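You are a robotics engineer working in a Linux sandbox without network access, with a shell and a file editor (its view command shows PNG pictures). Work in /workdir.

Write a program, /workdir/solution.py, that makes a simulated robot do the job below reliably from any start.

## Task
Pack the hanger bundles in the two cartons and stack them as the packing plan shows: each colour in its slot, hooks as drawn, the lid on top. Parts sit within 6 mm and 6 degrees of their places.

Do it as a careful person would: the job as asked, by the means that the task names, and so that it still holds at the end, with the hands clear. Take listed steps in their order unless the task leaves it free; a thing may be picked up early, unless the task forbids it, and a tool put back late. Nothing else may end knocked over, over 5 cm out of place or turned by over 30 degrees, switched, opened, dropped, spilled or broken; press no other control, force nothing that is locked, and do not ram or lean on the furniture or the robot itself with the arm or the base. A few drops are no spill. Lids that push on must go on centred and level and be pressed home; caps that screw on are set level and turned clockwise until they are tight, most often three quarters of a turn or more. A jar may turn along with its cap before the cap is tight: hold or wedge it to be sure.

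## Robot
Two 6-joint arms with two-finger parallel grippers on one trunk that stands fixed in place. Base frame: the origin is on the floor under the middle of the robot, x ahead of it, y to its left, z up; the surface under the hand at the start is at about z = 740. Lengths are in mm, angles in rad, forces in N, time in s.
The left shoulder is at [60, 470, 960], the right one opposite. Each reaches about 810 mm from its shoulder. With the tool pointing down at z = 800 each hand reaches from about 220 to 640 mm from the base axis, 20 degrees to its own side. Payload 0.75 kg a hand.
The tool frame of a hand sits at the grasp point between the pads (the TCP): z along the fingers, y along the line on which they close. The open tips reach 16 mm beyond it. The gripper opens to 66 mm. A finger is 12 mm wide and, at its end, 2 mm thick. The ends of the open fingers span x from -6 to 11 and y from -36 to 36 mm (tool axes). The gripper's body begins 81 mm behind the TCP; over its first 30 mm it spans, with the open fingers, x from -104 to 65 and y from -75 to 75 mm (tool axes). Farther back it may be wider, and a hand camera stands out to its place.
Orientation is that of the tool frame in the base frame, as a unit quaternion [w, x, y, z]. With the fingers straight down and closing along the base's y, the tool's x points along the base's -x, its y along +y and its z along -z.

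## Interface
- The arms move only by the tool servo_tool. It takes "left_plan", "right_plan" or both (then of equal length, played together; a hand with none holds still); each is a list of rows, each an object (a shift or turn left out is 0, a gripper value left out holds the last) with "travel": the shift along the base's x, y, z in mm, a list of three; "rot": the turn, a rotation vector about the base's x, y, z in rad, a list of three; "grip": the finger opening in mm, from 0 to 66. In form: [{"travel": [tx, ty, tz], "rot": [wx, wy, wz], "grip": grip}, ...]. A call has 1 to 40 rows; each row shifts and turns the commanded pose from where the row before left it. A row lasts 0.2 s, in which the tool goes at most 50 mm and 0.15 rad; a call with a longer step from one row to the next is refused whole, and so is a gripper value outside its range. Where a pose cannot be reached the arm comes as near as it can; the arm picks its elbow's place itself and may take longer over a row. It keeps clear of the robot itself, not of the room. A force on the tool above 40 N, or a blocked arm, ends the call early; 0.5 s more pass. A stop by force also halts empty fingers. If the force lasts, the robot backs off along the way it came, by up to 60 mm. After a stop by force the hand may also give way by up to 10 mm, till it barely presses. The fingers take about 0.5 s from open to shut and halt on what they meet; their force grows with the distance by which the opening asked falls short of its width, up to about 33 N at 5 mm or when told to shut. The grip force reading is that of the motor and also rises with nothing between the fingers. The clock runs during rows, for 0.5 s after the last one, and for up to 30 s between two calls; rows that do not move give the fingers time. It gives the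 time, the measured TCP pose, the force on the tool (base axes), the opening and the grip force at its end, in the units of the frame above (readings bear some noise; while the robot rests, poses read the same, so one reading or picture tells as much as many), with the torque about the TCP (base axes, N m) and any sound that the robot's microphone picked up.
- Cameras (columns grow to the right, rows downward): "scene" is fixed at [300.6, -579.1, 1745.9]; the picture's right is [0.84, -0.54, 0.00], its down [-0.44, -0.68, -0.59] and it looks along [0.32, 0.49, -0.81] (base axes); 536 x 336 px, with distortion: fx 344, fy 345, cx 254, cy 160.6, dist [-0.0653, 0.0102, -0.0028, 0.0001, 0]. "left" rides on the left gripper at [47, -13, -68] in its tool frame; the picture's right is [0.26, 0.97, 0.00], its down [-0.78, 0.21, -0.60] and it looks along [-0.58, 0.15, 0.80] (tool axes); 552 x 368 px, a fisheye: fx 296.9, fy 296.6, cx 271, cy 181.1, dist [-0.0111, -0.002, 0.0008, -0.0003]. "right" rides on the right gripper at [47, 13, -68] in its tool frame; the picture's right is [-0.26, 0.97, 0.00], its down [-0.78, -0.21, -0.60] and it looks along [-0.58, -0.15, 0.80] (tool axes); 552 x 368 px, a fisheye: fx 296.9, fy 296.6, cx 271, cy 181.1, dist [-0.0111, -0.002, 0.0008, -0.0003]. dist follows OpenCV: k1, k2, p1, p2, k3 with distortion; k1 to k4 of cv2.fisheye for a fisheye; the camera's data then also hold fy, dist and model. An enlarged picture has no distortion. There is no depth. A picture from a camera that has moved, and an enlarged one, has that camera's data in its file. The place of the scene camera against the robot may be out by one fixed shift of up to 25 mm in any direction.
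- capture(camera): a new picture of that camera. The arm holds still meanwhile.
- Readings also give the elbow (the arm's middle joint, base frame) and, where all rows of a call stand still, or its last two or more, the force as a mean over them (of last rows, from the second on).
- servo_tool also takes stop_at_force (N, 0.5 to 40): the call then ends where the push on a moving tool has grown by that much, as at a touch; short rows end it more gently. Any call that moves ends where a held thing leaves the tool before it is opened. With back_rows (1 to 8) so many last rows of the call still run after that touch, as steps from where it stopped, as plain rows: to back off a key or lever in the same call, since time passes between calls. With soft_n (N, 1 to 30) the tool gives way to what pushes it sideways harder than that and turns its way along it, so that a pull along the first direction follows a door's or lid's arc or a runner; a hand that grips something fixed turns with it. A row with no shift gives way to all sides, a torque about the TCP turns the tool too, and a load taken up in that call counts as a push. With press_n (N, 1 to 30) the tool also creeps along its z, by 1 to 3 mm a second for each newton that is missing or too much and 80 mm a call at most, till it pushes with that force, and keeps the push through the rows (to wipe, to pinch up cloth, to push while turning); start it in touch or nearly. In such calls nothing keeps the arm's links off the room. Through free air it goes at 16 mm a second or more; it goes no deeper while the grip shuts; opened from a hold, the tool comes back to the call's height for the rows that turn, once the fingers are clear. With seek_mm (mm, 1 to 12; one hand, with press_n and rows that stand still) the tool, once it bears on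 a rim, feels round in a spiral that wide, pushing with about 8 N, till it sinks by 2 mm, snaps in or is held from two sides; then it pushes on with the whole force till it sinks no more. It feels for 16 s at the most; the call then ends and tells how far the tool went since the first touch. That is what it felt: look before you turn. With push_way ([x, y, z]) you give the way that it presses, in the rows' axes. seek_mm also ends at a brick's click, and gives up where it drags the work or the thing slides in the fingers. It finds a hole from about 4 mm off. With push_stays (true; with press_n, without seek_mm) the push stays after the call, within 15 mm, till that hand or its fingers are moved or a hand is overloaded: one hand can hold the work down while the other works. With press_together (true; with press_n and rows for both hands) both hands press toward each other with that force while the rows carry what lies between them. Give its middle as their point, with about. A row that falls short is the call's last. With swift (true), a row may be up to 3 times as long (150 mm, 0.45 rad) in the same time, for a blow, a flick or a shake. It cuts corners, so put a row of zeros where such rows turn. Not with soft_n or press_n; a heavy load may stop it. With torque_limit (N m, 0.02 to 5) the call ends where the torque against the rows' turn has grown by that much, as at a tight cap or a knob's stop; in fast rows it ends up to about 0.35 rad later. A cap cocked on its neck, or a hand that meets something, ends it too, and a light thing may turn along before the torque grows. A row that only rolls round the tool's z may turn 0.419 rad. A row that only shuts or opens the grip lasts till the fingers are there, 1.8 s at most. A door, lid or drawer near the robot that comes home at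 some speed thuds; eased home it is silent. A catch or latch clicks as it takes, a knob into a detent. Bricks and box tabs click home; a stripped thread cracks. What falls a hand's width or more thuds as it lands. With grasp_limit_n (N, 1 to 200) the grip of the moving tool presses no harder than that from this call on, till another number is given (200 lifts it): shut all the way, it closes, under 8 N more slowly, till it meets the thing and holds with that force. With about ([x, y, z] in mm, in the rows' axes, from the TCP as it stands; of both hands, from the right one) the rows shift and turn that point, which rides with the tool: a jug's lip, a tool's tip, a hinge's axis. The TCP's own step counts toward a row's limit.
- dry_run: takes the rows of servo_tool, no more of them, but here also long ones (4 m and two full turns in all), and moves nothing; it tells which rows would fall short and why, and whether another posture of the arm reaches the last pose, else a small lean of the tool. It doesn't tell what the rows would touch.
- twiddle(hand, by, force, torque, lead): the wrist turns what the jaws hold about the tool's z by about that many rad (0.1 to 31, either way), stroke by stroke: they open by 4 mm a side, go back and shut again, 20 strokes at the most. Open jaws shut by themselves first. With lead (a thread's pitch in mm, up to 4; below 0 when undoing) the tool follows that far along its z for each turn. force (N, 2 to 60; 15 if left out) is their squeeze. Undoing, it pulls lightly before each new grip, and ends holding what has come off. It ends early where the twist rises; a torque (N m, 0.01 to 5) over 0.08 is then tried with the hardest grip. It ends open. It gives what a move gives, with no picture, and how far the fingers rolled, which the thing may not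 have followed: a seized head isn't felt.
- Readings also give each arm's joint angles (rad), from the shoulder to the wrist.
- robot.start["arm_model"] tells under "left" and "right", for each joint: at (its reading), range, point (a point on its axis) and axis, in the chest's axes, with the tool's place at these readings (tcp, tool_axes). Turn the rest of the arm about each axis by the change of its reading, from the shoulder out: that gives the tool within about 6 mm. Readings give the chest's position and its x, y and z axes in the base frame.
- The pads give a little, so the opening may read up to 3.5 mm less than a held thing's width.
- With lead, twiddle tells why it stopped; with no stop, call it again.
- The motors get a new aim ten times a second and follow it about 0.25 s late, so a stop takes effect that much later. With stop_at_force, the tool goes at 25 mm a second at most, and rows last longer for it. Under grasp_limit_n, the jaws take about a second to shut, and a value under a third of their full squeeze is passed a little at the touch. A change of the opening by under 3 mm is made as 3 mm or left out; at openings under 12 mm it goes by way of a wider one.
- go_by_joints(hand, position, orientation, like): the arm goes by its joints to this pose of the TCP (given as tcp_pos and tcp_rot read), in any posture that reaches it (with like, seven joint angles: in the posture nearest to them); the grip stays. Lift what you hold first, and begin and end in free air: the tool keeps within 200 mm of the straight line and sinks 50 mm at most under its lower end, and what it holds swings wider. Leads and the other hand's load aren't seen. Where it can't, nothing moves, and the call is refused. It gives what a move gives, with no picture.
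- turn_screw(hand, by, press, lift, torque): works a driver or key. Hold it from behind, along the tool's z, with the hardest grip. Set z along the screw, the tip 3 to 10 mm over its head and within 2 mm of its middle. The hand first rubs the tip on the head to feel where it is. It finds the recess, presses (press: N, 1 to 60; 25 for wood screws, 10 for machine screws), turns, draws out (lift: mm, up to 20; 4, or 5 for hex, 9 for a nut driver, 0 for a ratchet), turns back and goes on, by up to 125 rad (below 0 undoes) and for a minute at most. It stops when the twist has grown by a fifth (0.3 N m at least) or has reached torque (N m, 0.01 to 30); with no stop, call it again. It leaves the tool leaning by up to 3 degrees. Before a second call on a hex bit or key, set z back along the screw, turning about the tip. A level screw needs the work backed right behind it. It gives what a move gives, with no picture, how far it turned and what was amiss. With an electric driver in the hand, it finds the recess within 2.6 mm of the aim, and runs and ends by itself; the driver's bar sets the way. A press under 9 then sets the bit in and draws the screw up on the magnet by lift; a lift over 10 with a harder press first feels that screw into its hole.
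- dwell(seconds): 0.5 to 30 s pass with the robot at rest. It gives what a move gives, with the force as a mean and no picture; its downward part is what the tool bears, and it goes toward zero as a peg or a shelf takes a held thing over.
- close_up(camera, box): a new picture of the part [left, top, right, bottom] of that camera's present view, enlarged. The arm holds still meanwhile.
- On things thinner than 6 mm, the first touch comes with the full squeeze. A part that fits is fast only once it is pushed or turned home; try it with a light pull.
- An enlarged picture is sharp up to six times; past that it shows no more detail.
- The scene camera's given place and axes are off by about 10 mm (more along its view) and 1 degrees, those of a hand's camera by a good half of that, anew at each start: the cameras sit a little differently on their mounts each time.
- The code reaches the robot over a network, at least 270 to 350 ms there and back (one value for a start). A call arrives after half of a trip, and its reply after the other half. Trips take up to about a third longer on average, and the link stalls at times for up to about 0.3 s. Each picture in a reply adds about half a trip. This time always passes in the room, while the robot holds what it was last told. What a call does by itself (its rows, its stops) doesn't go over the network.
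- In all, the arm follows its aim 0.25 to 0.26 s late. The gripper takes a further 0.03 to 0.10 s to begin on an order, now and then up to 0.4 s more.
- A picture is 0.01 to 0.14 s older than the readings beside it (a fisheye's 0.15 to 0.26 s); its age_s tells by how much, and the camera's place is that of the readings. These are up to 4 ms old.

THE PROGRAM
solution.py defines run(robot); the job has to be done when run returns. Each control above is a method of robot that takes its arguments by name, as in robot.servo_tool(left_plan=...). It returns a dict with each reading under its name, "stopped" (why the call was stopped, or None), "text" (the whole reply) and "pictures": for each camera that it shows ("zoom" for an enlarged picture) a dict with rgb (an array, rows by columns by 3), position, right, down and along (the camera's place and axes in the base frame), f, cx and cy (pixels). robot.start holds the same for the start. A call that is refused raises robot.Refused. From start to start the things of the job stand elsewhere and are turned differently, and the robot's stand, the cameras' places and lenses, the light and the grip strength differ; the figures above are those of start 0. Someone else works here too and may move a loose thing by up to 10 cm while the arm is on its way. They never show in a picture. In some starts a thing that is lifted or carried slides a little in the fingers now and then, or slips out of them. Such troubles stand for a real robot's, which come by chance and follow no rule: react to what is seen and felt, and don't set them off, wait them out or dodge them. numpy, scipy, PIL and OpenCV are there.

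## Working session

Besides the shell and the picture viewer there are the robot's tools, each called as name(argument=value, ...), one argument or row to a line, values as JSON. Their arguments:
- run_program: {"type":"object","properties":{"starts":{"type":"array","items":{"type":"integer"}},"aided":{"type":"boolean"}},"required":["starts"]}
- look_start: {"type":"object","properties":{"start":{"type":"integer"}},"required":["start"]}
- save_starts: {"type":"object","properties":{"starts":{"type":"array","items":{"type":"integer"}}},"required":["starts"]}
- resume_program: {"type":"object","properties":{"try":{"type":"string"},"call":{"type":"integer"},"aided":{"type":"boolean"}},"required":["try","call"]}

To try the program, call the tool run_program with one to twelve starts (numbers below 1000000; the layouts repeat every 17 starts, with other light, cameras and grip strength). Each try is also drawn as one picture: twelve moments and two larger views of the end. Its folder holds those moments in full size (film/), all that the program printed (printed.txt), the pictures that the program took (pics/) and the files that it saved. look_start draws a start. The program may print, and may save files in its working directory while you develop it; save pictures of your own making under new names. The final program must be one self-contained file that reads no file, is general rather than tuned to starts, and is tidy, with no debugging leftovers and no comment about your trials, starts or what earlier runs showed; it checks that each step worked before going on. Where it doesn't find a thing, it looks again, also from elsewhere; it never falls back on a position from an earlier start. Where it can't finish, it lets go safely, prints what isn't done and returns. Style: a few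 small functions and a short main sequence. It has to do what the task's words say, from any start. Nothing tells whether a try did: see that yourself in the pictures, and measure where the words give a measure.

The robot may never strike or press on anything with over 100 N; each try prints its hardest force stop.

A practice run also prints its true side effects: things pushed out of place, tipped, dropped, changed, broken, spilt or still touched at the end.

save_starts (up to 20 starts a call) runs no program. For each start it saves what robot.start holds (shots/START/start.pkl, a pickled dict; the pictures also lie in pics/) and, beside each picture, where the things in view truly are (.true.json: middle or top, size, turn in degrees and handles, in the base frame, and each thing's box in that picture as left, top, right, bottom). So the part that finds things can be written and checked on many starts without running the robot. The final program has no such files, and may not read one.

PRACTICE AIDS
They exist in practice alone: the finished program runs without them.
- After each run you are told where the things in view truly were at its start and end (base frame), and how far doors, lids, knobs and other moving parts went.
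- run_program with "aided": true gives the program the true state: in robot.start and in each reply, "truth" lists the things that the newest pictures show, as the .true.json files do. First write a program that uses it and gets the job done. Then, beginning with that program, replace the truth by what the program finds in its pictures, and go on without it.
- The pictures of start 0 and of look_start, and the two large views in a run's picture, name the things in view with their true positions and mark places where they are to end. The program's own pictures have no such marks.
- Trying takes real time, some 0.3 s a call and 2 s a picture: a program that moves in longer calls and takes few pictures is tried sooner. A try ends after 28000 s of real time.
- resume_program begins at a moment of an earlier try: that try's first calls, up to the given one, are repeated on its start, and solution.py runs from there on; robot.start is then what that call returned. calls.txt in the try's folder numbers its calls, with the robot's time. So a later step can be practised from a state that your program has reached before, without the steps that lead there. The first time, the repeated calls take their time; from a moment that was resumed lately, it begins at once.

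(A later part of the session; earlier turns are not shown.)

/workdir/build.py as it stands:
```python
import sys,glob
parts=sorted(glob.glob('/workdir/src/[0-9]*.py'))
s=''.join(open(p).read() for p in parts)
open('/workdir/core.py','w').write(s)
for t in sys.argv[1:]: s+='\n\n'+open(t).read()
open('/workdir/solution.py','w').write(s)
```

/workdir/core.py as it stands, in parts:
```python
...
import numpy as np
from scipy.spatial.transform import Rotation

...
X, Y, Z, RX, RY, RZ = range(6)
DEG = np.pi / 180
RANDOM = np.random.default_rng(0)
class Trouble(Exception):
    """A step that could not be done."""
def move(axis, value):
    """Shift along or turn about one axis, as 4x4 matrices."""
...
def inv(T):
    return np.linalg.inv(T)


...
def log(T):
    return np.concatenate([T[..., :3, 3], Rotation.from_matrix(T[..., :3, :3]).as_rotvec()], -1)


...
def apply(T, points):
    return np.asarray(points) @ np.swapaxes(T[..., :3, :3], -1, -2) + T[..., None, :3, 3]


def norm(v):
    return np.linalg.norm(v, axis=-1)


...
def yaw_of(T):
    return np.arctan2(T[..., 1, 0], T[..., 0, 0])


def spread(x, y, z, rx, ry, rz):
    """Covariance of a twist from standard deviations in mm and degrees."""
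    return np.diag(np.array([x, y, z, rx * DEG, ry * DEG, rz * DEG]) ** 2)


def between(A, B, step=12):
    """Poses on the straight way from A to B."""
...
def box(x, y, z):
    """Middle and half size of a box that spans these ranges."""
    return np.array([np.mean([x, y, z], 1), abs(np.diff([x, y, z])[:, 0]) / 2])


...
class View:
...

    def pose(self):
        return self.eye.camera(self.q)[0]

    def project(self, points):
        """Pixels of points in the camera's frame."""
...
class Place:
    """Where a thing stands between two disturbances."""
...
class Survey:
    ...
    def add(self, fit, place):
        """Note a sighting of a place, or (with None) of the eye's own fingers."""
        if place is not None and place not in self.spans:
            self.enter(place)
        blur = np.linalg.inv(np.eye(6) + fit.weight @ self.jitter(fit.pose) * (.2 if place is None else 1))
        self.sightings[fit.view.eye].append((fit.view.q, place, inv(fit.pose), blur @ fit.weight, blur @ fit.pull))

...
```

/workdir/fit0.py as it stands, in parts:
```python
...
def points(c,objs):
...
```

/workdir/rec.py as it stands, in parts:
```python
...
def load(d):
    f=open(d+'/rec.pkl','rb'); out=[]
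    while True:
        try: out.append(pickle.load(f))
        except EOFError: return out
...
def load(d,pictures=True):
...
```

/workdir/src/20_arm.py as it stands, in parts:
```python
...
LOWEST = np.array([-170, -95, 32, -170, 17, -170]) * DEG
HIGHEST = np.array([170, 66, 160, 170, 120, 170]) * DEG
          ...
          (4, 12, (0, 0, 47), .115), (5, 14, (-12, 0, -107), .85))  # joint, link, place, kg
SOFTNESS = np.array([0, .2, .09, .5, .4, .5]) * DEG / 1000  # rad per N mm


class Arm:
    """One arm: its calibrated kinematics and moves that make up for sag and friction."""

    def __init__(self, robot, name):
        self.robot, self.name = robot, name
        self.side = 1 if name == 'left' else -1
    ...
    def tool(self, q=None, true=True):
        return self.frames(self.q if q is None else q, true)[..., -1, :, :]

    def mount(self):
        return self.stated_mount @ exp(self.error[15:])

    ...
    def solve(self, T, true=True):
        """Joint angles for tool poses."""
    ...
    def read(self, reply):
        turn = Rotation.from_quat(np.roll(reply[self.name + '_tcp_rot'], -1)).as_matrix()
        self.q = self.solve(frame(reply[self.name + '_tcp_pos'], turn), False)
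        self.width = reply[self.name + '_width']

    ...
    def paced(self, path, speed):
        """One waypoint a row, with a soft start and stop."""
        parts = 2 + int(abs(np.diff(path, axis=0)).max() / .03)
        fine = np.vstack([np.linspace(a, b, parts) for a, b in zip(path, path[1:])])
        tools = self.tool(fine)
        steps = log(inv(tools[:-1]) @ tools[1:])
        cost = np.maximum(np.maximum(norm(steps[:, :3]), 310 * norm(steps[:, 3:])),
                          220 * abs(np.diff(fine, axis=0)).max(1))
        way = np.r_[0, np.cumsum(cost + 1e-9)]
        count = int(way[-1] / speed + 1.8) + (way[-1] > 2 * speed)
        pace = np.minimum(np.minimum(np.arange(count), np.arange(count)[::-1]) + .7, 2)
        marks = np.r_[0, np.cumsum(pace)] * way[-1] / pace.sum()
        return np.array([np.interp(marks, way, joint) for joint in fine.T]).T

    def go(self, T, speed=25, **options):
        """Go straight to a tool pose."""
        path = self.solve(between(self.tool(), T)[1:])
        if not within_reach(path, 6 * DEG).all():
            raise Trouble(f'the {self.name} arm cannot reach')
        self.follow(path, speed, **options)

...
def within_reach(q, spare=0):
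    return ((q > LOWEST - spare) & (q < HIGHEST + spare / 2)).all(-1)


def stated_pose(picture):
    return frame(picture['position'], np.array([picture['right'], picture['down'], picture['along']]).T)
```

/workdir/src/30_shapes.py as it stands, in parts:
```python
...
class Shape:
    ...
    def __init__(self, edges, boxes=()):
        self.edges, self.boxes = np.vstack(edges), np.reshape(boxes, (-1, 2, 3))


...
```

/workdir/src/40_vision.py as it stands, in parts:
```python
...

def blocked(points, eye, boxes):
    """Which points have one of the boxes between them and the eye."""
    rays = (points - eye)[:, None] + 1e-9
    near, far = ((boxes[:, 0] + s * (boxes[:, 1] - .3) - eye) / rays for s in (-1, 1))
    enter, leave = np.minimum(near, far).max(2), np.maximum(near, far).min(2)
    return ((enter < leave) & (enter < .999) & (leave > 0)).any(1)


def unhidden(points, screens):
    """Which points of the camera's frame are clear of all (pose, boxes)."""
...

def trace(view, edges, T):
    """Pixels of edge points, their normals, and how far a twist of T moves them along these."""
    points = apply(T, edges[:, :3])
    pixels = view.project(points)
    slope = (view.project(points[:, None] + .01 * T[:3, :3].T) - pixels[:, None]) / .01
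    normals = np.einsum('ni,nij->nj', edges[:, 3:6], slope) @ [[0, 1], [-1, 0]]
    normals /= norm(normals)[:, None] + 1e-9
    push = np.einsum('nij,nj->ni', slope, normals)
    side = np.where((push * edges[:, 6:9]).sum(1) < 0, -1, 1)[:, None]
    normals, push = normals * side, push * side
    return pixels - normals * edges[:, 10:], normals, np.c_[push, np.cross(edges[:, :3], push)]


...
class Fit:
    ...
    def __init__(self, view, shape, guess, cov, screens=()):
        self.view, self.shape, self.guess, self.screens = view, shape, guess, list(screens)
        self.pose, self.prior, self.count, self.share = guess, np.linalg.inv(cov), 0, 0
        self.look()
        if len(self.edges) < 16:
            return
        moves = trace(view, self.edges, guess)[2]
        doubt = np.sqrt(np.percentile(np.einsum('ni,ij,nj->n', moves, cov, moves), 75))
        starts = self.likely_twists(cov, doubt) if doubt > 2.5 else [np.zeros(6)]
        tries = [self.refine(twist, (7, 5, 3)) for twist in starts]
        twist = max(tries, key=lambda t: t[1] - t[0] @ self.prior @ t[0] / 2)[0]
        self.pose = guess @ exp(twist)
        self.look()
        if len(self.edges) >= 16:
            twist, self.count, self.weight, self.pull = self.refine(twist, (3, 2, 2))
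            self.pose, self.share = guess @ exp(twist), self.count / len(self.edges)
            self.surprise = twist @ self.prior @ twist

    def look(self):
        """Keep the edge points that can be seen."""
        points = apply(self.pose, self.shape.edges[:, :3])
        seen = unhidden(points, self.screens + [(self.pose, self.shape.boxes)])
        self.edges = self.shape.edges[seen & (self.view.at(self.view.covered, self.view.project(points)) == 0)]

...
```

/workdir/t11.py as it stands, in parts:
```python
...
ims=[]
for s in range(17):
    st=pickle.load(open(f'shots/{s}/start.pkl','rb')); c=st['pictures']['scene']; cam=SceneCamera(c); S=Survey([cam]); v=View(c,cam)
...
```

View /workdir/v/a.png

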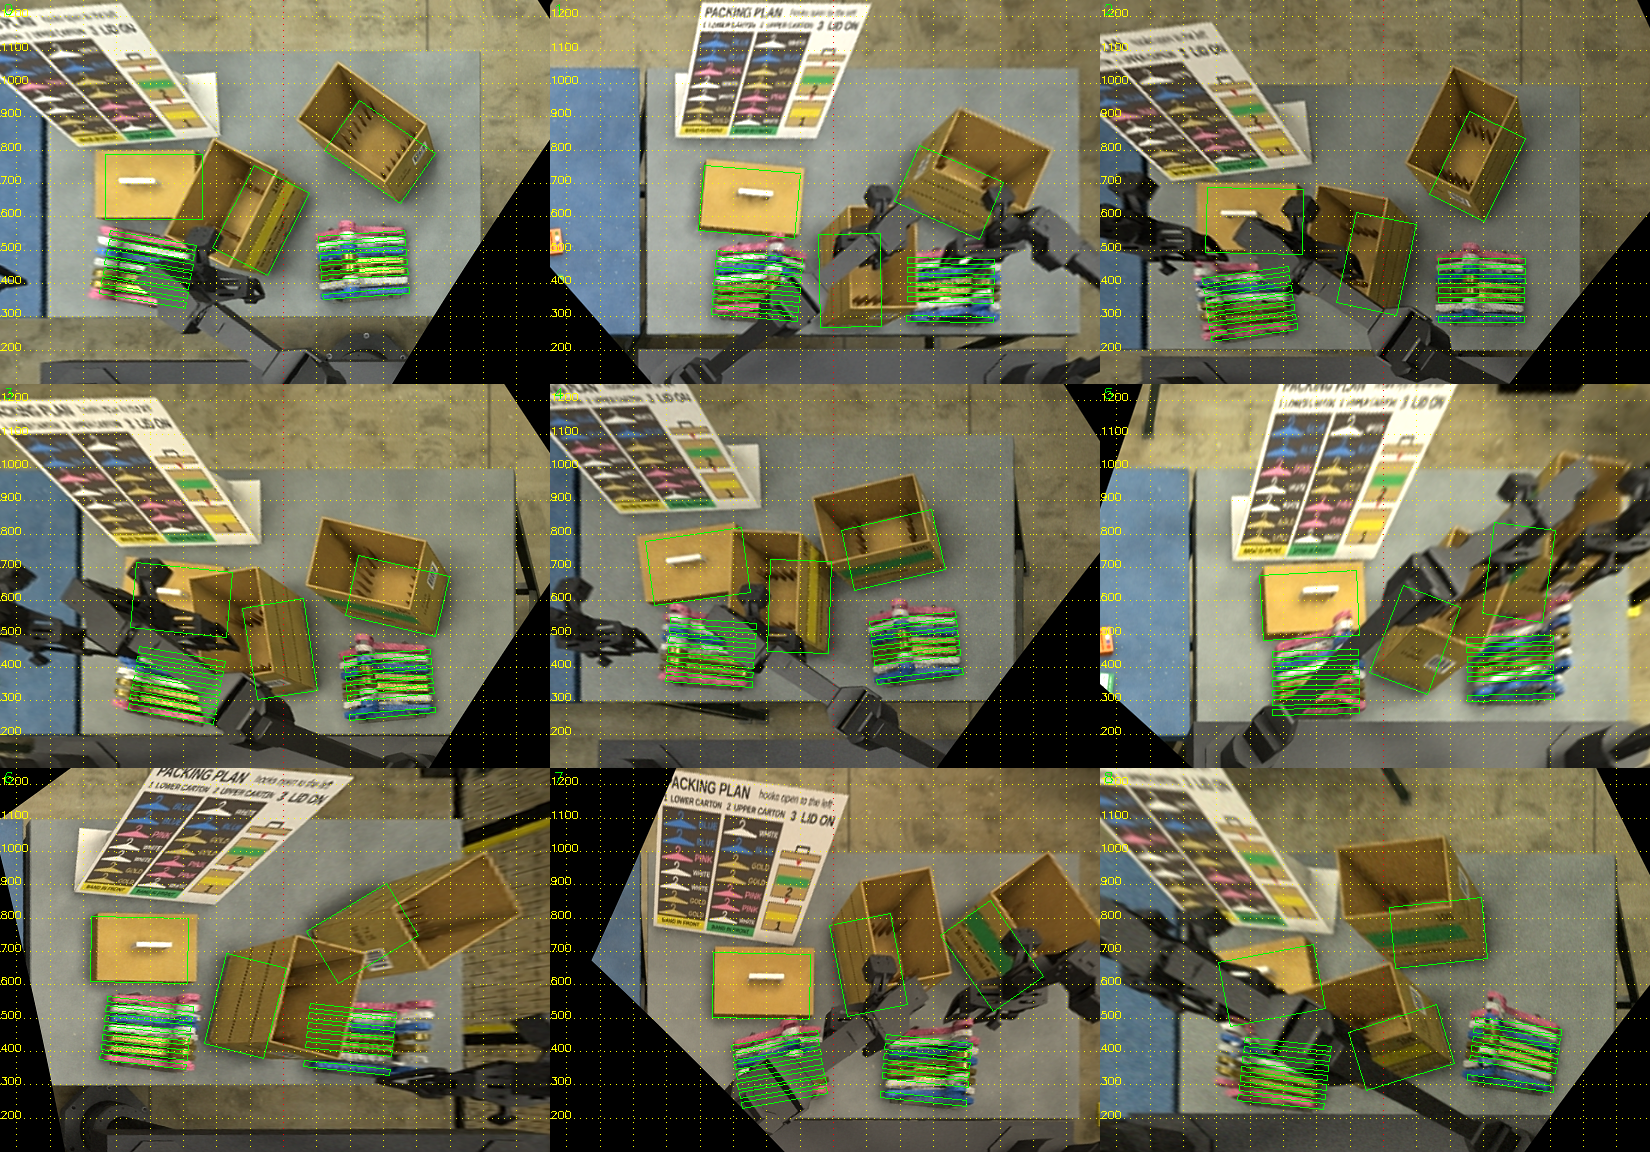

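View /workdir/v/b.png

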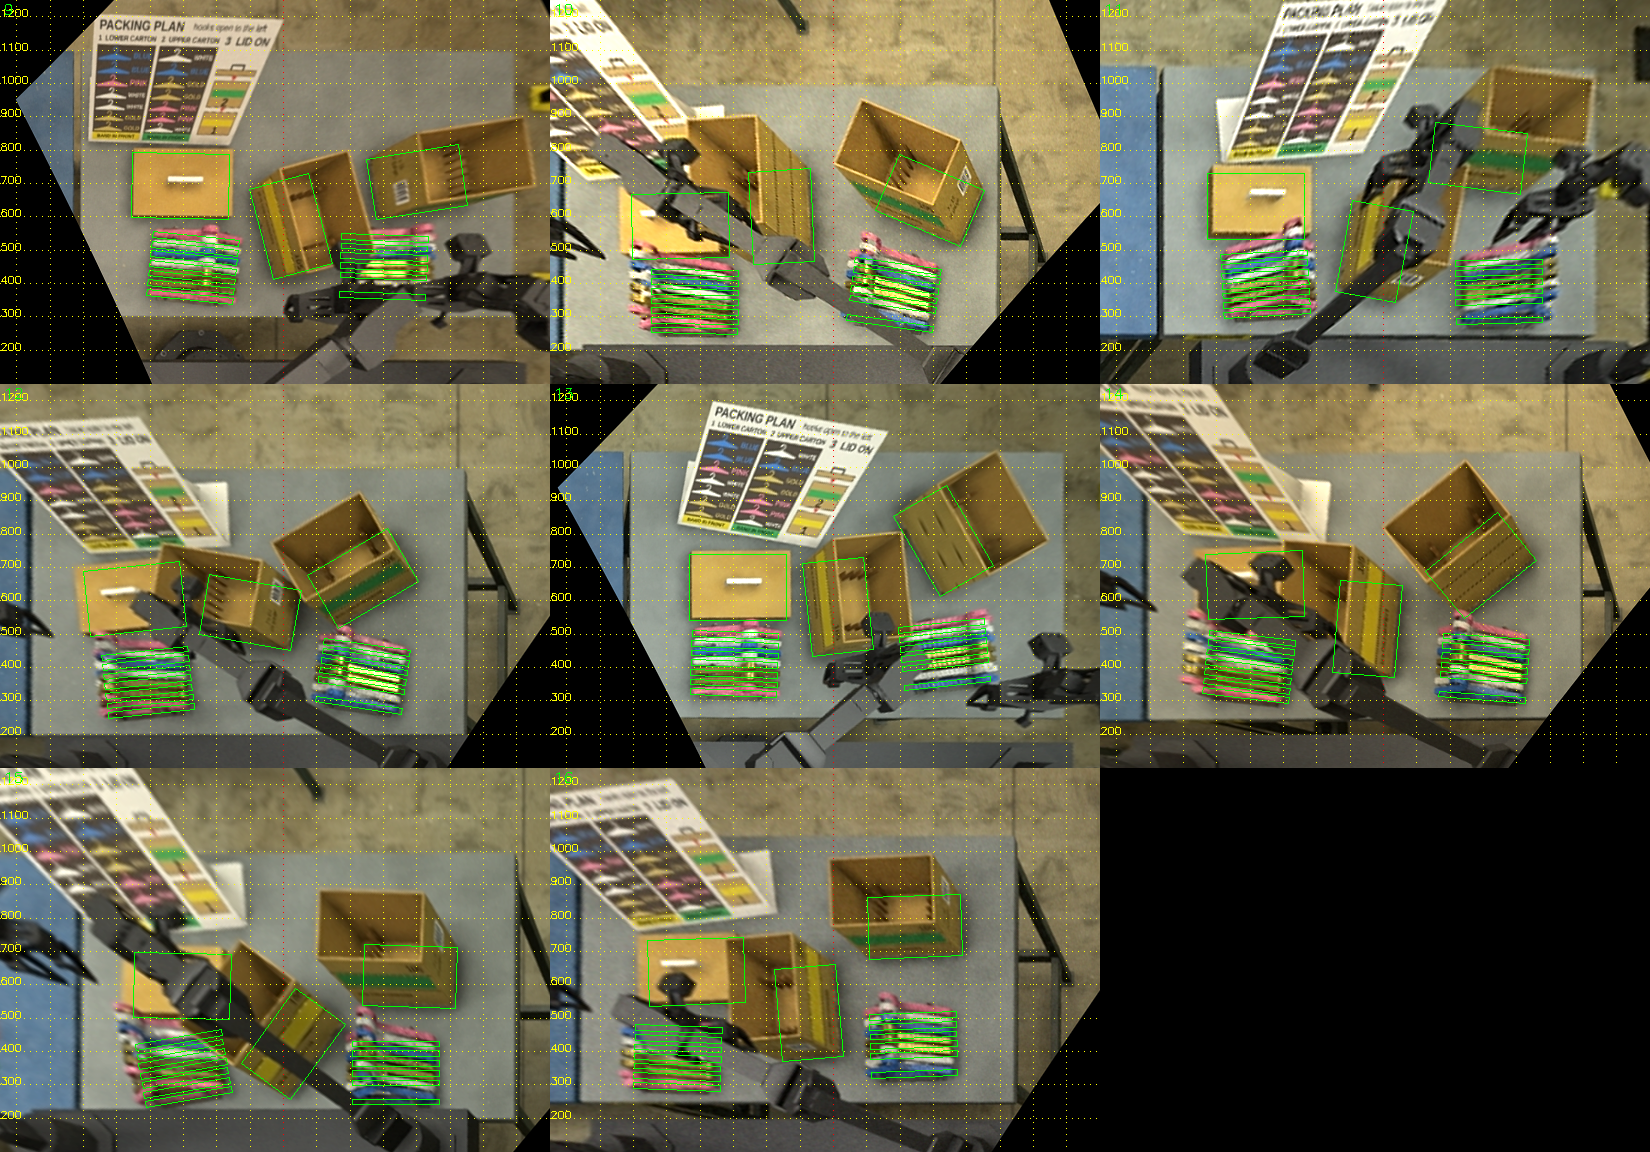

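```bash
cd /workdir && sed -i 's/np.reshape(boxes, (-1, 2, 3))/np.reshape(boxes, (-1, 4, 4))/' src/30_shapes.py && python3 - <<'E'
p='/workdir/src/40_vision.py'; s=open(p).read()
a=s.index('def blocked('); b=s.index('def trace(')
s=s[:a]+'''def blocked(points, boxes, beyond=.999):
    """Which points of the camera's frame have one of the boxes on their line of sight."""
    back, inner = inv(boxes), (1 - .3 / half_sizes(boxes))[:, None]
    rays = points @ np.swapaxes(back[:, :3, :3], 1, 2) + 1e-12
    near, far = ((s * inner - back[:, None, :3, 3]) / rays for s in (-1, 1))
    enter, leave = np.minimum(near, far).max(2), np.maximum(near, far).min(2)
    return ((enter < leave) & (enter < beyond) & (leave > 0)).any(0)


'''+s[b:]
s=s.replace("list(screens)\n","np.reshape(screens, (-1, 4, 4))\n").replace("seen = unhidden(points, self.screens + [(self.pose, self.shape.boxes)])","seen = (points[:, 2] > 10) & ~blocked(points, np.vstack([self.screens, self.pose @ self.shape.boxes]))")
open(p,'w').write(s)
E
python3 build.py && time G=1 python3 t12.py
```

```text
 0 n=1064 spot [411.  75.] -90 cost 5.3 | L tilt 20 strain 0.0 turn 1 | L tilt 35 strain 0.6 turn 0
 1 n=325 spot [349. -71.] 89 cost 5.2 | R tilt 10 strain 0.0 turn 0 | R tilt 28 strain 0.0 turn 1
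 2 n=1784 spot [308.  47.] 93 cost 1.1 | L tilt 0 strain 0.0 turn 0 | L tilt 20 strain 0.1 turn 0
 3 n=861 spot [324.   7.] 94 cost 1.2 | L tilt 10 strain 0.1 turn 0 | L tilt 28 strain 0.2 turn 0
 4 n=340 spot [406.  66.] 90 cost 6.0 | L tilt 20 strain 0.0 turn 2 | L tilt 41 strain 0.0 turn 0
 5 n=533 spot [353. -88.] -90 cost 4.9 | R tilt 0 strain 0.0 turn 0 | R tilt 20 strain 0.3 turn 2
 6 n=835 spot [425.  90.] -90 cost 7.6 | L tilt 20 strain 0.0 turn 1 | L tilt 41 strain 0.1 turn 0
 7 n=411 spot [ 631. -207.] -168 cost 5.6 | R tilt 28 strain 0.2 turn 0 | R tilt 46 strain 0.1 turn 4
 8 n=1070 spot [315.   7.] 93 cost 1.1 | L tilt 10 strain 0.0 turn 0 | L tilt 28 strain 0.1 turn 0
 9 n=633 spot [712. -38.] -28 cost inf | L tilt 0 strain inf turn 0 | L tilt 0 strain inf turn 0
10 n=1274 spot [324. 118.] -86 cost 3.0 | L tilt 0 strain 0.0 turn 1 | L tilt 10 strain 0.2 turn 0
11 n=2006 spot [348.  55.] 86 cost 1.6 | L tilt 10 strain 0.0 turn 0 | L tilt 28 strain 0.2 turn 0
12 n=1372 spot [339.  61.] -94 cost 1.5 | L tilt 10 strain 0.0 turn 0 | L tilt 28 strain 0.0 turn 0
13 n=826 spot [379.   6.] 92 cost 2.8 | L tilt 20 strain 0.3 turn 0 | L tilt 41 strain 0.1 turn 0
14 n=1582 spot [367.  33.] -90 cost 2.1 | L tilt 20 strain 0.0 turn 0 | L tilt 35 strain 0.1 turn 0
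15 n=1367 spot [327.  -3.] 97 cost 1.5 | L tilt 10 strain 0.2 turn 0 | L tilt 28 strain 0.3 turn 0
16 n=1434 spot [351.  52.] -86 cost 1.9 | L tilt 10 strain 0.0 turn 0 | L tilt 28 strain 0.0 turn 0
real	0m11.971s
user	0m11.969s
sys	0m5.259s
```

```bash
cd /workdir && export OMP_NUM_THREADS=1 OPENBLAS_NUM_THREADS=1 && sed -e 's/for s in range(17)/for s in (0,4,6,7,9,13)/' -e 's/N=20000/N=100000/' -e 's/>front-15/>front-float(os.environ["O"])/' t12.py > t13.py && for o in 15 30 45; do O=$o G=1 python3 t13.py; done
```

```text
bash:  2635 Killed                     O=$o G=1 python3 t13.py
bash:  2636 Killed                     O=$o G=1 python3 t13.py
bash:  2637 Killed                     O=$o G=1 python3 t13.py
```

```bash
cd /workdir && export OMP_NUM_THREADS=1 OPENBLAS_NUM_THREADS=1 && sed -e 's/for s in range(17)/for s in (0,4,6,9,13)/' -e 's/\[280,-450,-np.pi\],\[720,400,np.pi\]/[320,-100,-np.pi],[480,200,np.pi]/' -e 's/>front-15/>front-float(os.environ["O"])/' t12.py > t13.py && for o in 15 30 45; do O=$o G=1 python3 t13.py; done
```

```text
 0 n=560 spot [413.  58.] -89 cost 4.8 | L tilt 20 strain 0.1 turn 0 | L tilt 41 strain 0.1 turn 0
 4 n=342 spot [414.  43.] -89 cost 4.4 | L tilt 28 strain 0.0 turn 0 | L tilt 41 strain 0.4 turn 0
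 6 n=427 spot [415.  89.] -93 cost 5.7 | L tilt 20 strain 0.0 turn 1 | L tilt 41 strain 0.1 turn 0
 9 n=125 spot [427. -13.] -90 cost 8.3 | R tilt 35 strain 0.0 turn 0 | R tilt 51 strain 0.5 turn 1
13 n=1152 spot [380.   2.] -87 cost 2.6 | L tilt 28 strain 0.0 turn 0 | L tilt 41 strain 0.2 turn 0
 0 n=1040 spot [392.  54.] -90 cost 3.3 | L tilt 20 strain 0.0 turn 0 | L tilt 35 strain 0.3 turn 0
 4 n=631 spot [393.  44.] -91 cost 3.2 | L tilt 20 strain 0.0 turn 0 | L tilt 41 strain 0.0 turn 0
 6 n=676 spot [402.  93.] -95 cost 4.6 | L tilt 10 strain 0.2 turn 1 | L tilt 35 strain 0.3 turn 0
 9 n=241 spot [400. -13.] 89 cost 5.8 | R tilt 28 strain 0.0 turn 0 | R tilt 46 strain 0.1 turn 1
13 n=1524 spot [358.  19.] 90 cost 2.1 | L tilt 20 strain 0.0 turn 0 | L tilt 35 strain 0.2 turn 0
 0 n=1514 spot [382.  56.] -92 cost 2.7 | L tilt 20 strain 0.0 turn 0 | L tilt 35 strain 0.2 turn 0
 4 n=923 spot [383.  43.] -88 cost 2.7 | L tilt 20 strain 0.0 turn 0 | L tilt 35 strain 0.2 turn 0
 6 n=915 spot [379.  95.] -92 cost 3.6 | L tilt 10 strain 0.0 turn 1 | L tilt 28 strain 0.1 turn 0
 9 n=340 spot [383. -17.] -89 cost 3.8 | R tilt 20 strain 0.3 turn 0 | R tilt 41 strain 0.3 turn 1
13 n=1910 spot [358.   9.] -84 cost 1.8 | L tilt 20 strain 0.0 turn 0 | L tilt 35 strain 0.0 turn 0
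```

```bash
cd /workdir && python3 - <<'E'
p='/workdir/src/20_arm.py'; s=open(p).read()
s=s.replace("""        steps = log(inv(tools[:-1]) @ tools[1:])
        cost = np.maximum(np.maximum(norm(steps[:, :3]), 310 * norm(steps[:, 3:])),
                          220 * abs(np.diff(fine, axis=0)).max(1))
        way = np.r_[0, np.cumsum(cost + 1e-9)]
""","""        steps = log(inv(tools[:-1]) @ tools[1:])
        cost = np.maximum(np.maximum(norm(steps[:, :3]), 310 * norm(steps[:, 3:])),
                          220 * abs(np.diff(fine, axis=0)).max(1))
        ways = np.diff(path, axis=0) / (norm(np.diff(path, axis=0))[:, None] + 1e-9)
        cost[parts - 1::parts] += speed * np.minimum(norm(np.diff(ways, axis=0)), 1)
        way = np.r_[0, np.cumsum(cost + 1e-9)]
""")
s=s.replace('''"""One waypoint a row, with a soft start and stop."""''','''"""One waypoint a row, slower at the start, at corners and at the end."""''')
s=s.replace('''    def mount(self):''','''    def pose(self):
        return self.tool()

    def mount(self):''')
s=s.replace('''    def go(self, T, speed=25, **options):
        """Go straight to a tool pose."""
        path = self.solve(between(self.tool(), T)[1:])
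''','''    def go(self, *tools, speed=25, **options):
        """Go straight from one tool pose to the next."""
        path = self.solve(np.vstack([between(A, B)[1:] for A, B in zip((self.tool(), *tools), tools)]))
''')
s=s.replace('''def stated_pose(''','''def strain(q):
    """Grows towards the joints' limits."""
    room = np.minimum(q - LOWEST, HIGHEST - q) / (np.array([20, 15, 22, 25, 20, 25]) * DEG)
    return np.where(within_reach(q), 2 * (np.clip(1 - room, 0, 1) ** 2).sum(-1), np.inf)


def stated_pose(''')
s=s.replace('''SOFTNESS = np.array([0, .2, .09, .5, .4, .5]) * DEG / 1000  # rad per N mm
''','''SOFTNESS = np.array([0, .2, .09, .5, .4, .5]) * DEG / 1000  # rad per N mm
FOREARM = [box((-28, 28), (-40, 40), (-30, 320))]
HAND = [box((-30, 30), (-35, 35), (-215, -111)), box((-25, 25), (-75, 75), (-111, -81)),
        box((25, 65), (-25, 25), (-111, -81)), box((38, 58), (-25, 25), (-81, -66)),
        box((-104, -25), (-25, 25), (-135, -83))]
FINGERS = [box((-6, 11), (-22, 22), (-5, 16)), box((-15, 17), (-33, 33), (-30, -5)),
           box((-23, 25), (-44, 44), (-81, -30))]
''')
open(p,'w').write(s)
E
cat > src/30_shapes.py <<'E'


# -------------------------------------------------------------------- shapes

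TABLE = 740
ORANGE, WARM, LIGHT = range(3)  # picture channels
CARTON_HIGH, NESTED, LID_SEAT = 152, 144, 130  # heights over a carton's foot
FLOOR, TOOTH_TIPS, SLOT_PITCH = 11, 76, 24.4
RACK_FLOOR, RACK_TIPS, RACK_PITCH = 4, 52, 29
FINGER = np.array([  # z, least x, most x, inner y, outer y of a shut finger
    (16, -1.5, 8.35, 0, 2), (-20, -14.4, 15.7, 3.6, 17.6), (-34, -21, 23, 3.6, 24),
    (-50, -23, 25, 3.6, 29), (-81, -22, 22, 3.6, 29)])


def edge(a, b, inward, channel, bloom=.35, step=6, trim=3):
    """Points on a straight edge: place, direction, the side that is higher in a channel, bloom in px."""
    a, b = np.array(a, float), np.array(b, float)
    along = (b - a) / norm(b - a)
    points = np.linspace(a + trim * along, b - trim * along, max(2, int(norm(b - a) / step)))
    return np.c_[points, np.tile([*along, *inward, channel, bloom], (len(points), 1))]


def outline(half, wide, z, inward, channel, bloom=.35):
    """The four edges of a level rectangle; inward gives (towards the middle, up)."""
    edges = []
    for s in (-1, 1):
        edges.append(edge((-half, s * wide, z), (half, s * wide, z), (0, -s * inward[0], inward[1]), channel, bloom))
        edges.append(edge((s * half, -wide, z), (s * half, wide, z), (-s * inward[0], 0, inward[1]), channel, bloom))
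    return edges


def pointing(x, y, z, heading, tilt=0, roll=0):
    """A tool pose that points down, tilted towards a heading; angles in degrees."""
    return pose(x, y, z, heading * DEG) @ move(RY, -tilt * DEG) @ move(RX, roll * DEG) @ np.diag([-1, 1, -1, 1])


def pinch(x, y, z, heading, tilt, depth, roll=0):
    """The tool pose at which the fingertips are that deep beyond a point."""
    return pointing(x, y, z, heading, tilt, roll) @ pose(-3.4, 0, depth - 16)


class Shape:
    """Edges to look for in pictures, boxes that hide them, and a hull to keep clear of."""

    def __init__(self, edges, boxes=(), hull=()):
        self.edges, self.boxes, self.hull = np.vstack(edges), np.reshape(boxes, (-1, 4, 4)), np.reshape(hull, (-1, 4, 4))

    def held_by(self, grasps, thick, opening, back):
        """Add (tool pose, effort) pairs, the width when held, the opening and the run-up."""
        self.grasps, self.effort = (np.array(column) for column in zip(*grasps))
        self.thick, self.opening, self.back = thick, opening, move(Z, -back)
        self.points = surface(self.hull, 26)
        return self


def carton_shape():
    a, b, h, wall = 137.5, 90.65, CARTON_HIGH, 2.8
    edges = outline(a, b, h, (1, 0), ORANGE, .9) + outline(a - wall, b - wall, h, (-1, 0), ORANGE, .8)
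    edges += outline(a, b, 7.5, (0, 1), WARM)
    edges += [edge((s * a, t * b, 7.5), (s * a, t * b, h), (-s, -t, 0), WARM, step=10) for s in (-1, 1) for t in (-1, 1)]
    boxes = [box((-a, a), (s * b, s * (b - wall)), (7.5, h)) for s in (-1, 1)]
    boxes += [box((s * a, s * (a - wall)), (-b, b), (7.5, h)) for s in (-1, 1)]
    grasps = [(pose(yaw=side * np.pi / 2) @ pinch(along, out - 1, h, heading, tilt, 32), (tilt / 35) ** 2 + abs(along) / 35)
              for side, (half, out) in enumerate([(a, b), (b, a)] * 2) for along in (0, half - 48, 48 - half)
              for heading in (0, 180) for tilt in (0, 18, 32, 45, 55)]
    shape = Shape(edges, boxes + [box((-a, a), (-b, b), (7.5, FLOOR))], box((-139, 139), (-92, 92), (0, h)))
    return shape.held_by(grasps, 4.3, 30, 65)


def lid_shape():
    a, b, h = 145, 98, 25.3
    boxes = [box((-a, a), (-b, b), (0, h)), box((-50, 50), (-7, 7), (h, 50))]
    grasps = [(pinch(0, 0, 50, heading, tilt, 16, roll), (tilt / 40) ** 2 + (roll / 12) ** 2)
              for heading in (0, 180) for tilt in (0, 20, 35, 47) for roll in (0, 10, -10, 18, -18, 25, -25)]
    return Shape(outline(a, b, h, (1, 0), ORANGE, .1), boxes, boxes).held_by(grasps, 14, 36, 50)


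def bundle_shape():
    hull = [box((-130, 130), (-8.5, 8.5), (0, 66)), box((-26, 26), (-8.5, 8.5), (66, 127))]
    grasps = [(pinch(0, 0, 103, heading, tilt, -13), (tilt / 35) ** 2 + (tilt / 48) ** 8)
              for heading in (0, 180) for tilt in (0, 10, 20, 28, 35, 41, 46, 51)]
    return Shape(outline(1, 1, 0, (1, 0), 0), hull, hull).held_by(grasps, 16.5, 27, 42)


def rack_shape():
    hull = box((-105, 105), (-112, 112), (0, RACK_TIPS))
    return Shape(outline(1, 1, 0, (1, 0), 0), hull, hull)


def card_shape():
    hull = [box((-215, 215), (0, 200), (0, 100)), box((-215, 215), (35, 200), (100, 300))]
    return Shape(outline(1, 1, 0, (1, 0), 0), hull, hull)


def fingers_shape(width):
    edges = []
    for s in (-1, 1):
        (z0, lo0, hi0, in0, out0), (z1, lo1, hi1, in1, out1) = FINGER[:2] + np.array([0, 0, 0, 1, 1]) * width / 2
        edges.append(edge((hi0, s * out0, z0), (hi1, s * out1, z1), (1, s, 0), LIGHT, 0, 2))
        edges.append(edge((lo0, s * in0, z0), (lo1, s * in1, z1), (-1, -s, 0), LIGHT, 0, 2))
        edges.append(edge((lo0, s * in0, z0), (hi0, s * in0, z0), (0, -s, 1), LIGHT, 0, 1, 1.5))
    return Shape(edges)


def finger_corners(width, s):
    return np.array([[(x, s * (y + width / 2), z) for x in (lo, hi) for y in (inner, outer)]
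                     for z, lo, hi, inner, outer in FINGER])


CARTON, LID, BUNDLE, RACK, CARD = carton_shape(), lid_shape(), bundle_shape(), rack_shape(), card_shape()
E
cat > src/60_planning.py <<'E'


# ------------------------------------------------------------------ planning

FIXED = [box((-400, 1300), (-1200, 1200), (0, TABLE - 30)), box((-400, 200), (-650, 650), (0, 833)),
         box((-400, 110), (-330, 330), (0, 1500)), box((-40, 135), (400, 540), (0, 1010)),
         box((-40, 135), (-540, -400), (0, 1010))]
BODY_POINTS = surface(FOREARM, 45), surface(HAND, 28), surface(FINGERS, 28)
JOINT_MM = np.array([450, 450, 350, 130, 190, 110])
MARGIN, STEP_COST = 15, 3


class Thing:
    """Something that stands in a place of its own or rides on a base: an arm or another thing."""

    def __init__(self, name, shape):
        self.name, self.shape, self.base, self.offset = name, shape, None, np.eye(4)

    def pose(self):
        return self.base.pose() @ self.offset

    def rest_on(self, base, T):
        self.base, self.offset = base, inv(base.pose()) @ T


class Station:
    """Where a thing can rest: on what base, and its poses there at rest, just clear, and free to travel."""

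    def __init__(self, base, rest, hover, free, drop=0, aside=0):
        self.base, self.rest = base, rest
        self.ways = np.array([raised(rest, drop), raised(rest, hover), raised(rest, free) @ move(Y, aside)])

    def poses(self):
        return self.base.pose() @ self.ways


def on_table(T):
    return Station(Place(T, spread(2, 2, .4, .1, .1, 1)), np.eye(4), 12, 30)


def on_carton(carton, height):
    return Station(carton, pose(z=height), CARTON_HIGH - height + 8, CARTON_HIGH - height + 22)


def in_rack(rack, rest, drop=0):
    return Station(rack, rest, RACK_TIPS - RACK_FLOOR + 8, 127 + MARGIN, drop)


def in_carton(carton, slot, entry):
    rest = pose(0, (3 - slot) * SLOT_PITCH, FLOOR)
    return Station(carton, rest, TOOTH_TIPS - FLOOR + 8, CARTON_HIGH - FLOOR + MARGIN, 26, (slot - entry) * SLOT_PITCH)


def body_points(arm, q):
    """Points on the forearm, the hand and the fingers."""
    frames = arm.frames(q)
    return [apply(frames[..., link, :, :], points) for link, points in zip((9, 14, 14), BODY_POINTS)]


def reach_costs(arms, shape, ways):
    """Strain of each arm and grasp over the poses of stations."""
    tools = ways[..., None, :, :] @ shape.grasps
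    tools = np.concatenate([tools, tools[..., :1, :, :, :] @ shape.back], -4)
    return np.concatenate([strain(arm.solve(tools)).max(-2) for arm in arms], -1)


def route(arm, start, goal, obstacles, load=None, hold=np.eye(4)):
    """Joint waypoints around the obstacles that keep a load upright, or None."""
    def clearance(q):
        points = body_points(arm, q) + ([apply(arm.tool(q) @ hold, load.points)] if load else [])
        return gaps(np.concatenate(points, -2), obstacles).min(-1)

    def allowed(q):
        near_ends = norm((q[:, None] - ends) * JOINT_MM) / 5 + end_gaps - 3
        level = (arm.tool(q) @ hold)[:, 2, 2] > (least_level if load else -2)
        return level & (clearance(q) > np.minimum(near_ends.min(1), MARGIN))

    ends = np.array([start, goal])
    end_gaps, least_level = clearance(ends), min(.92, (arm.tool(start) @ hold)[2, 2] - .02)
    for width in (0, 50, 90, 140):
        count = 3 * width
        T = arm.tool(start + np.clip(RANDOM.uniform(-.2, 1.2, (count, 1)), 0, 1) * (goal - start)) @ hold
        shift = RANDOM.normal([0, 0, width], width, (count, 3))
        T[:, :3, :3] = pose(yaw=RANDOM.normal(0, width / 150, count) + (yaw_of(T) if load else 0))[:, :3, :3] @ (
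            np.eye(3) if load else T[:, :3, :3])
        T[:, :3, 3] += shift
        nodes = arm.solve(T @ inv(hold))
        nodes = nodes[within_reach(nodes)]
        path = shortest_way(np.vstack([ends, nodes[allowed(nodes)]]), allowed)
        if path is not None:
            return path


def shortest_way(nodes, allowed):
    """From node 0 to node 1 by straight joint moves, each checked only when it is wanted."""
    lengths, checked = norm((nodes[:, None] - nodes) * JOINT_MM) + 40, set()
    for _ in range(150):
        after = dijkstra(lengths, indices=1, return_predecessors=True)[1]
        if after[0] < 0:
            return None
        way = [0]
        while way[-1] != 1:
            i, j = way[-1], after[way[-1]]
            if (i, j) not in checked and not allowed(np.linspace(nodes[i], nodes[j], int(lengths[i, j] / 16))).all():
                lengths[i, j] = lengths[j, i] = np.inf
                break
            checked.add((i, j))
            way.append(j)
        else:
            return nodes[way[1:]]


class Planner:
    """Chooses grasps, ways and places for the arms among the things."""

    def __init__(self, arms):
        self.arms, self.things, self.table = arms, [], None

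    def hulls(self, *without):
        return np.vstack([FIXED] + [thing.pose() @ thing.shape.hull for thing in self.things
                                    if thing not in without and thing.base not in without])

    def obstacles(self, arm, *without):
        frames = next(other for other in self.arms if other is not arm).frames(
            next(other for other in self.arms if other is not arm).q)
        return np.vstack([self.hulls(*without), frames[9] @ FOREARM, frames[14] @ (HAND + FINGERS)])

    def free_spots(self, thing, spots, clear, overhang):
        """The (x, y, yaw) at which a thing would stand on the table, clear of the others."""
        points = apply(pose(*spots.T[:2], TABLE + 20, spots[:, 2]), thing.shape.points[thing.shape.points[:, 2] == 0])
        inside = ((points[..., :2] > self.table[0] - overhang) & (points[..., :2] < self.table[1] + overhang)).all((1, 2))
        return spots[inside][gaps(points[inside], self.hulls(thing)).min(1) > clear]

    def fits(self, arm, thing, grasp, station):
        """Whether the arm has room to hold a thing at a station and to come and go."""
        ways = station.poses()
        q = arm.solve(np.vstack([ways @ grasp, [ways[0] @ grasp @ thing.shape.back]]))
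        forearm, hand, fingers = body_points(arm, q)
        others = self.hulls(thing)
        return (abs(np.diff(q[[3, 0, 1, 2]], axis=0)).max() < 1.2
                and gaps(np.hstack([forearm, hand]), others).min() > 2
                and gaps(hand[0], ways[0] @ thing.shape.hull).min() > 2
                and (thing.shape is BUNDLE or gaps(fingers, others).min() > 2))

    def first_move(self, thing, start, goals, stops):
        """The arm, grasp and station of the first of the moves that bring a thing to one of the goals."""
        shape, stations = thing.shape, [start, *goals, *stops]
        holds = [(arm, grasp) for arm in self.arms for grasp in shape.grasps]
        costs = reach_costs(self.arms, shape, np.array([station.poses() for station in stations]))
        checked = set()
        while chain := cheapest_chain(costs, np.tile(shape.effort, 2) + STEP_COST, len(goals)):
            for s, g in chain:
                if (s, g) not in checked and not self.fits(holds[g][0], thing, holds[g][1], stations[s]):
                    costs[s, g] = np.inf
                    break
                checked.add((s, g))
            else:
                s, g = chain[1]
                arm, grasp = holds[g]
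                ends = arm.solve(np.array([start.poses()[2], stations[s].poses()[2]]) @ grasp)
                if route(arm, *ends, self.hulls(thing), shape, inv(grasp)) is not None:
                    return arm, grasp, stations[s]
                costs[0, g] = np.inf
        raise Trouble(f'no way to move the {thing.name}')


def cheapest_chain(costs, effort, goals):
    """(station, grasp) at both ends of each move from station 0 to one of the goals that follow it."""
    to_go = np.full(len(costs), np.inf)
    to_go[1:goals + 1] = 0
    for _ in range(4):
        holding = (costs + to_go[:, None]).min(0) + effort
        to_go = np.minimum(to_go, (costs + holding).min(1))
    chain, s = [], 0
    while 0 < to_go[s] < np.inf:
        g = np.argmin(costs[s] + holding)
        chain.append((s, g))
        s = np.argmin(costs[:, g] + to_go)
        chain.append((s, g))
    return chain
E
sed -i 's/^from scipy.spatial.transform import Rotation/from scipy.sparse.csgraph import dijkstra\nfrom scipy.spatial.transform import Rotation/' src/10_geometry.py; python3 build.py && python3 -c "
from core import *
print([len(p) for p in BODY_POINTS],len(CARTON.points),len(BUNDLE.points),len(LID.points),len(CARTON.grasps))"
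```

```text
[74, 198, 78] 406 128 254 120
```

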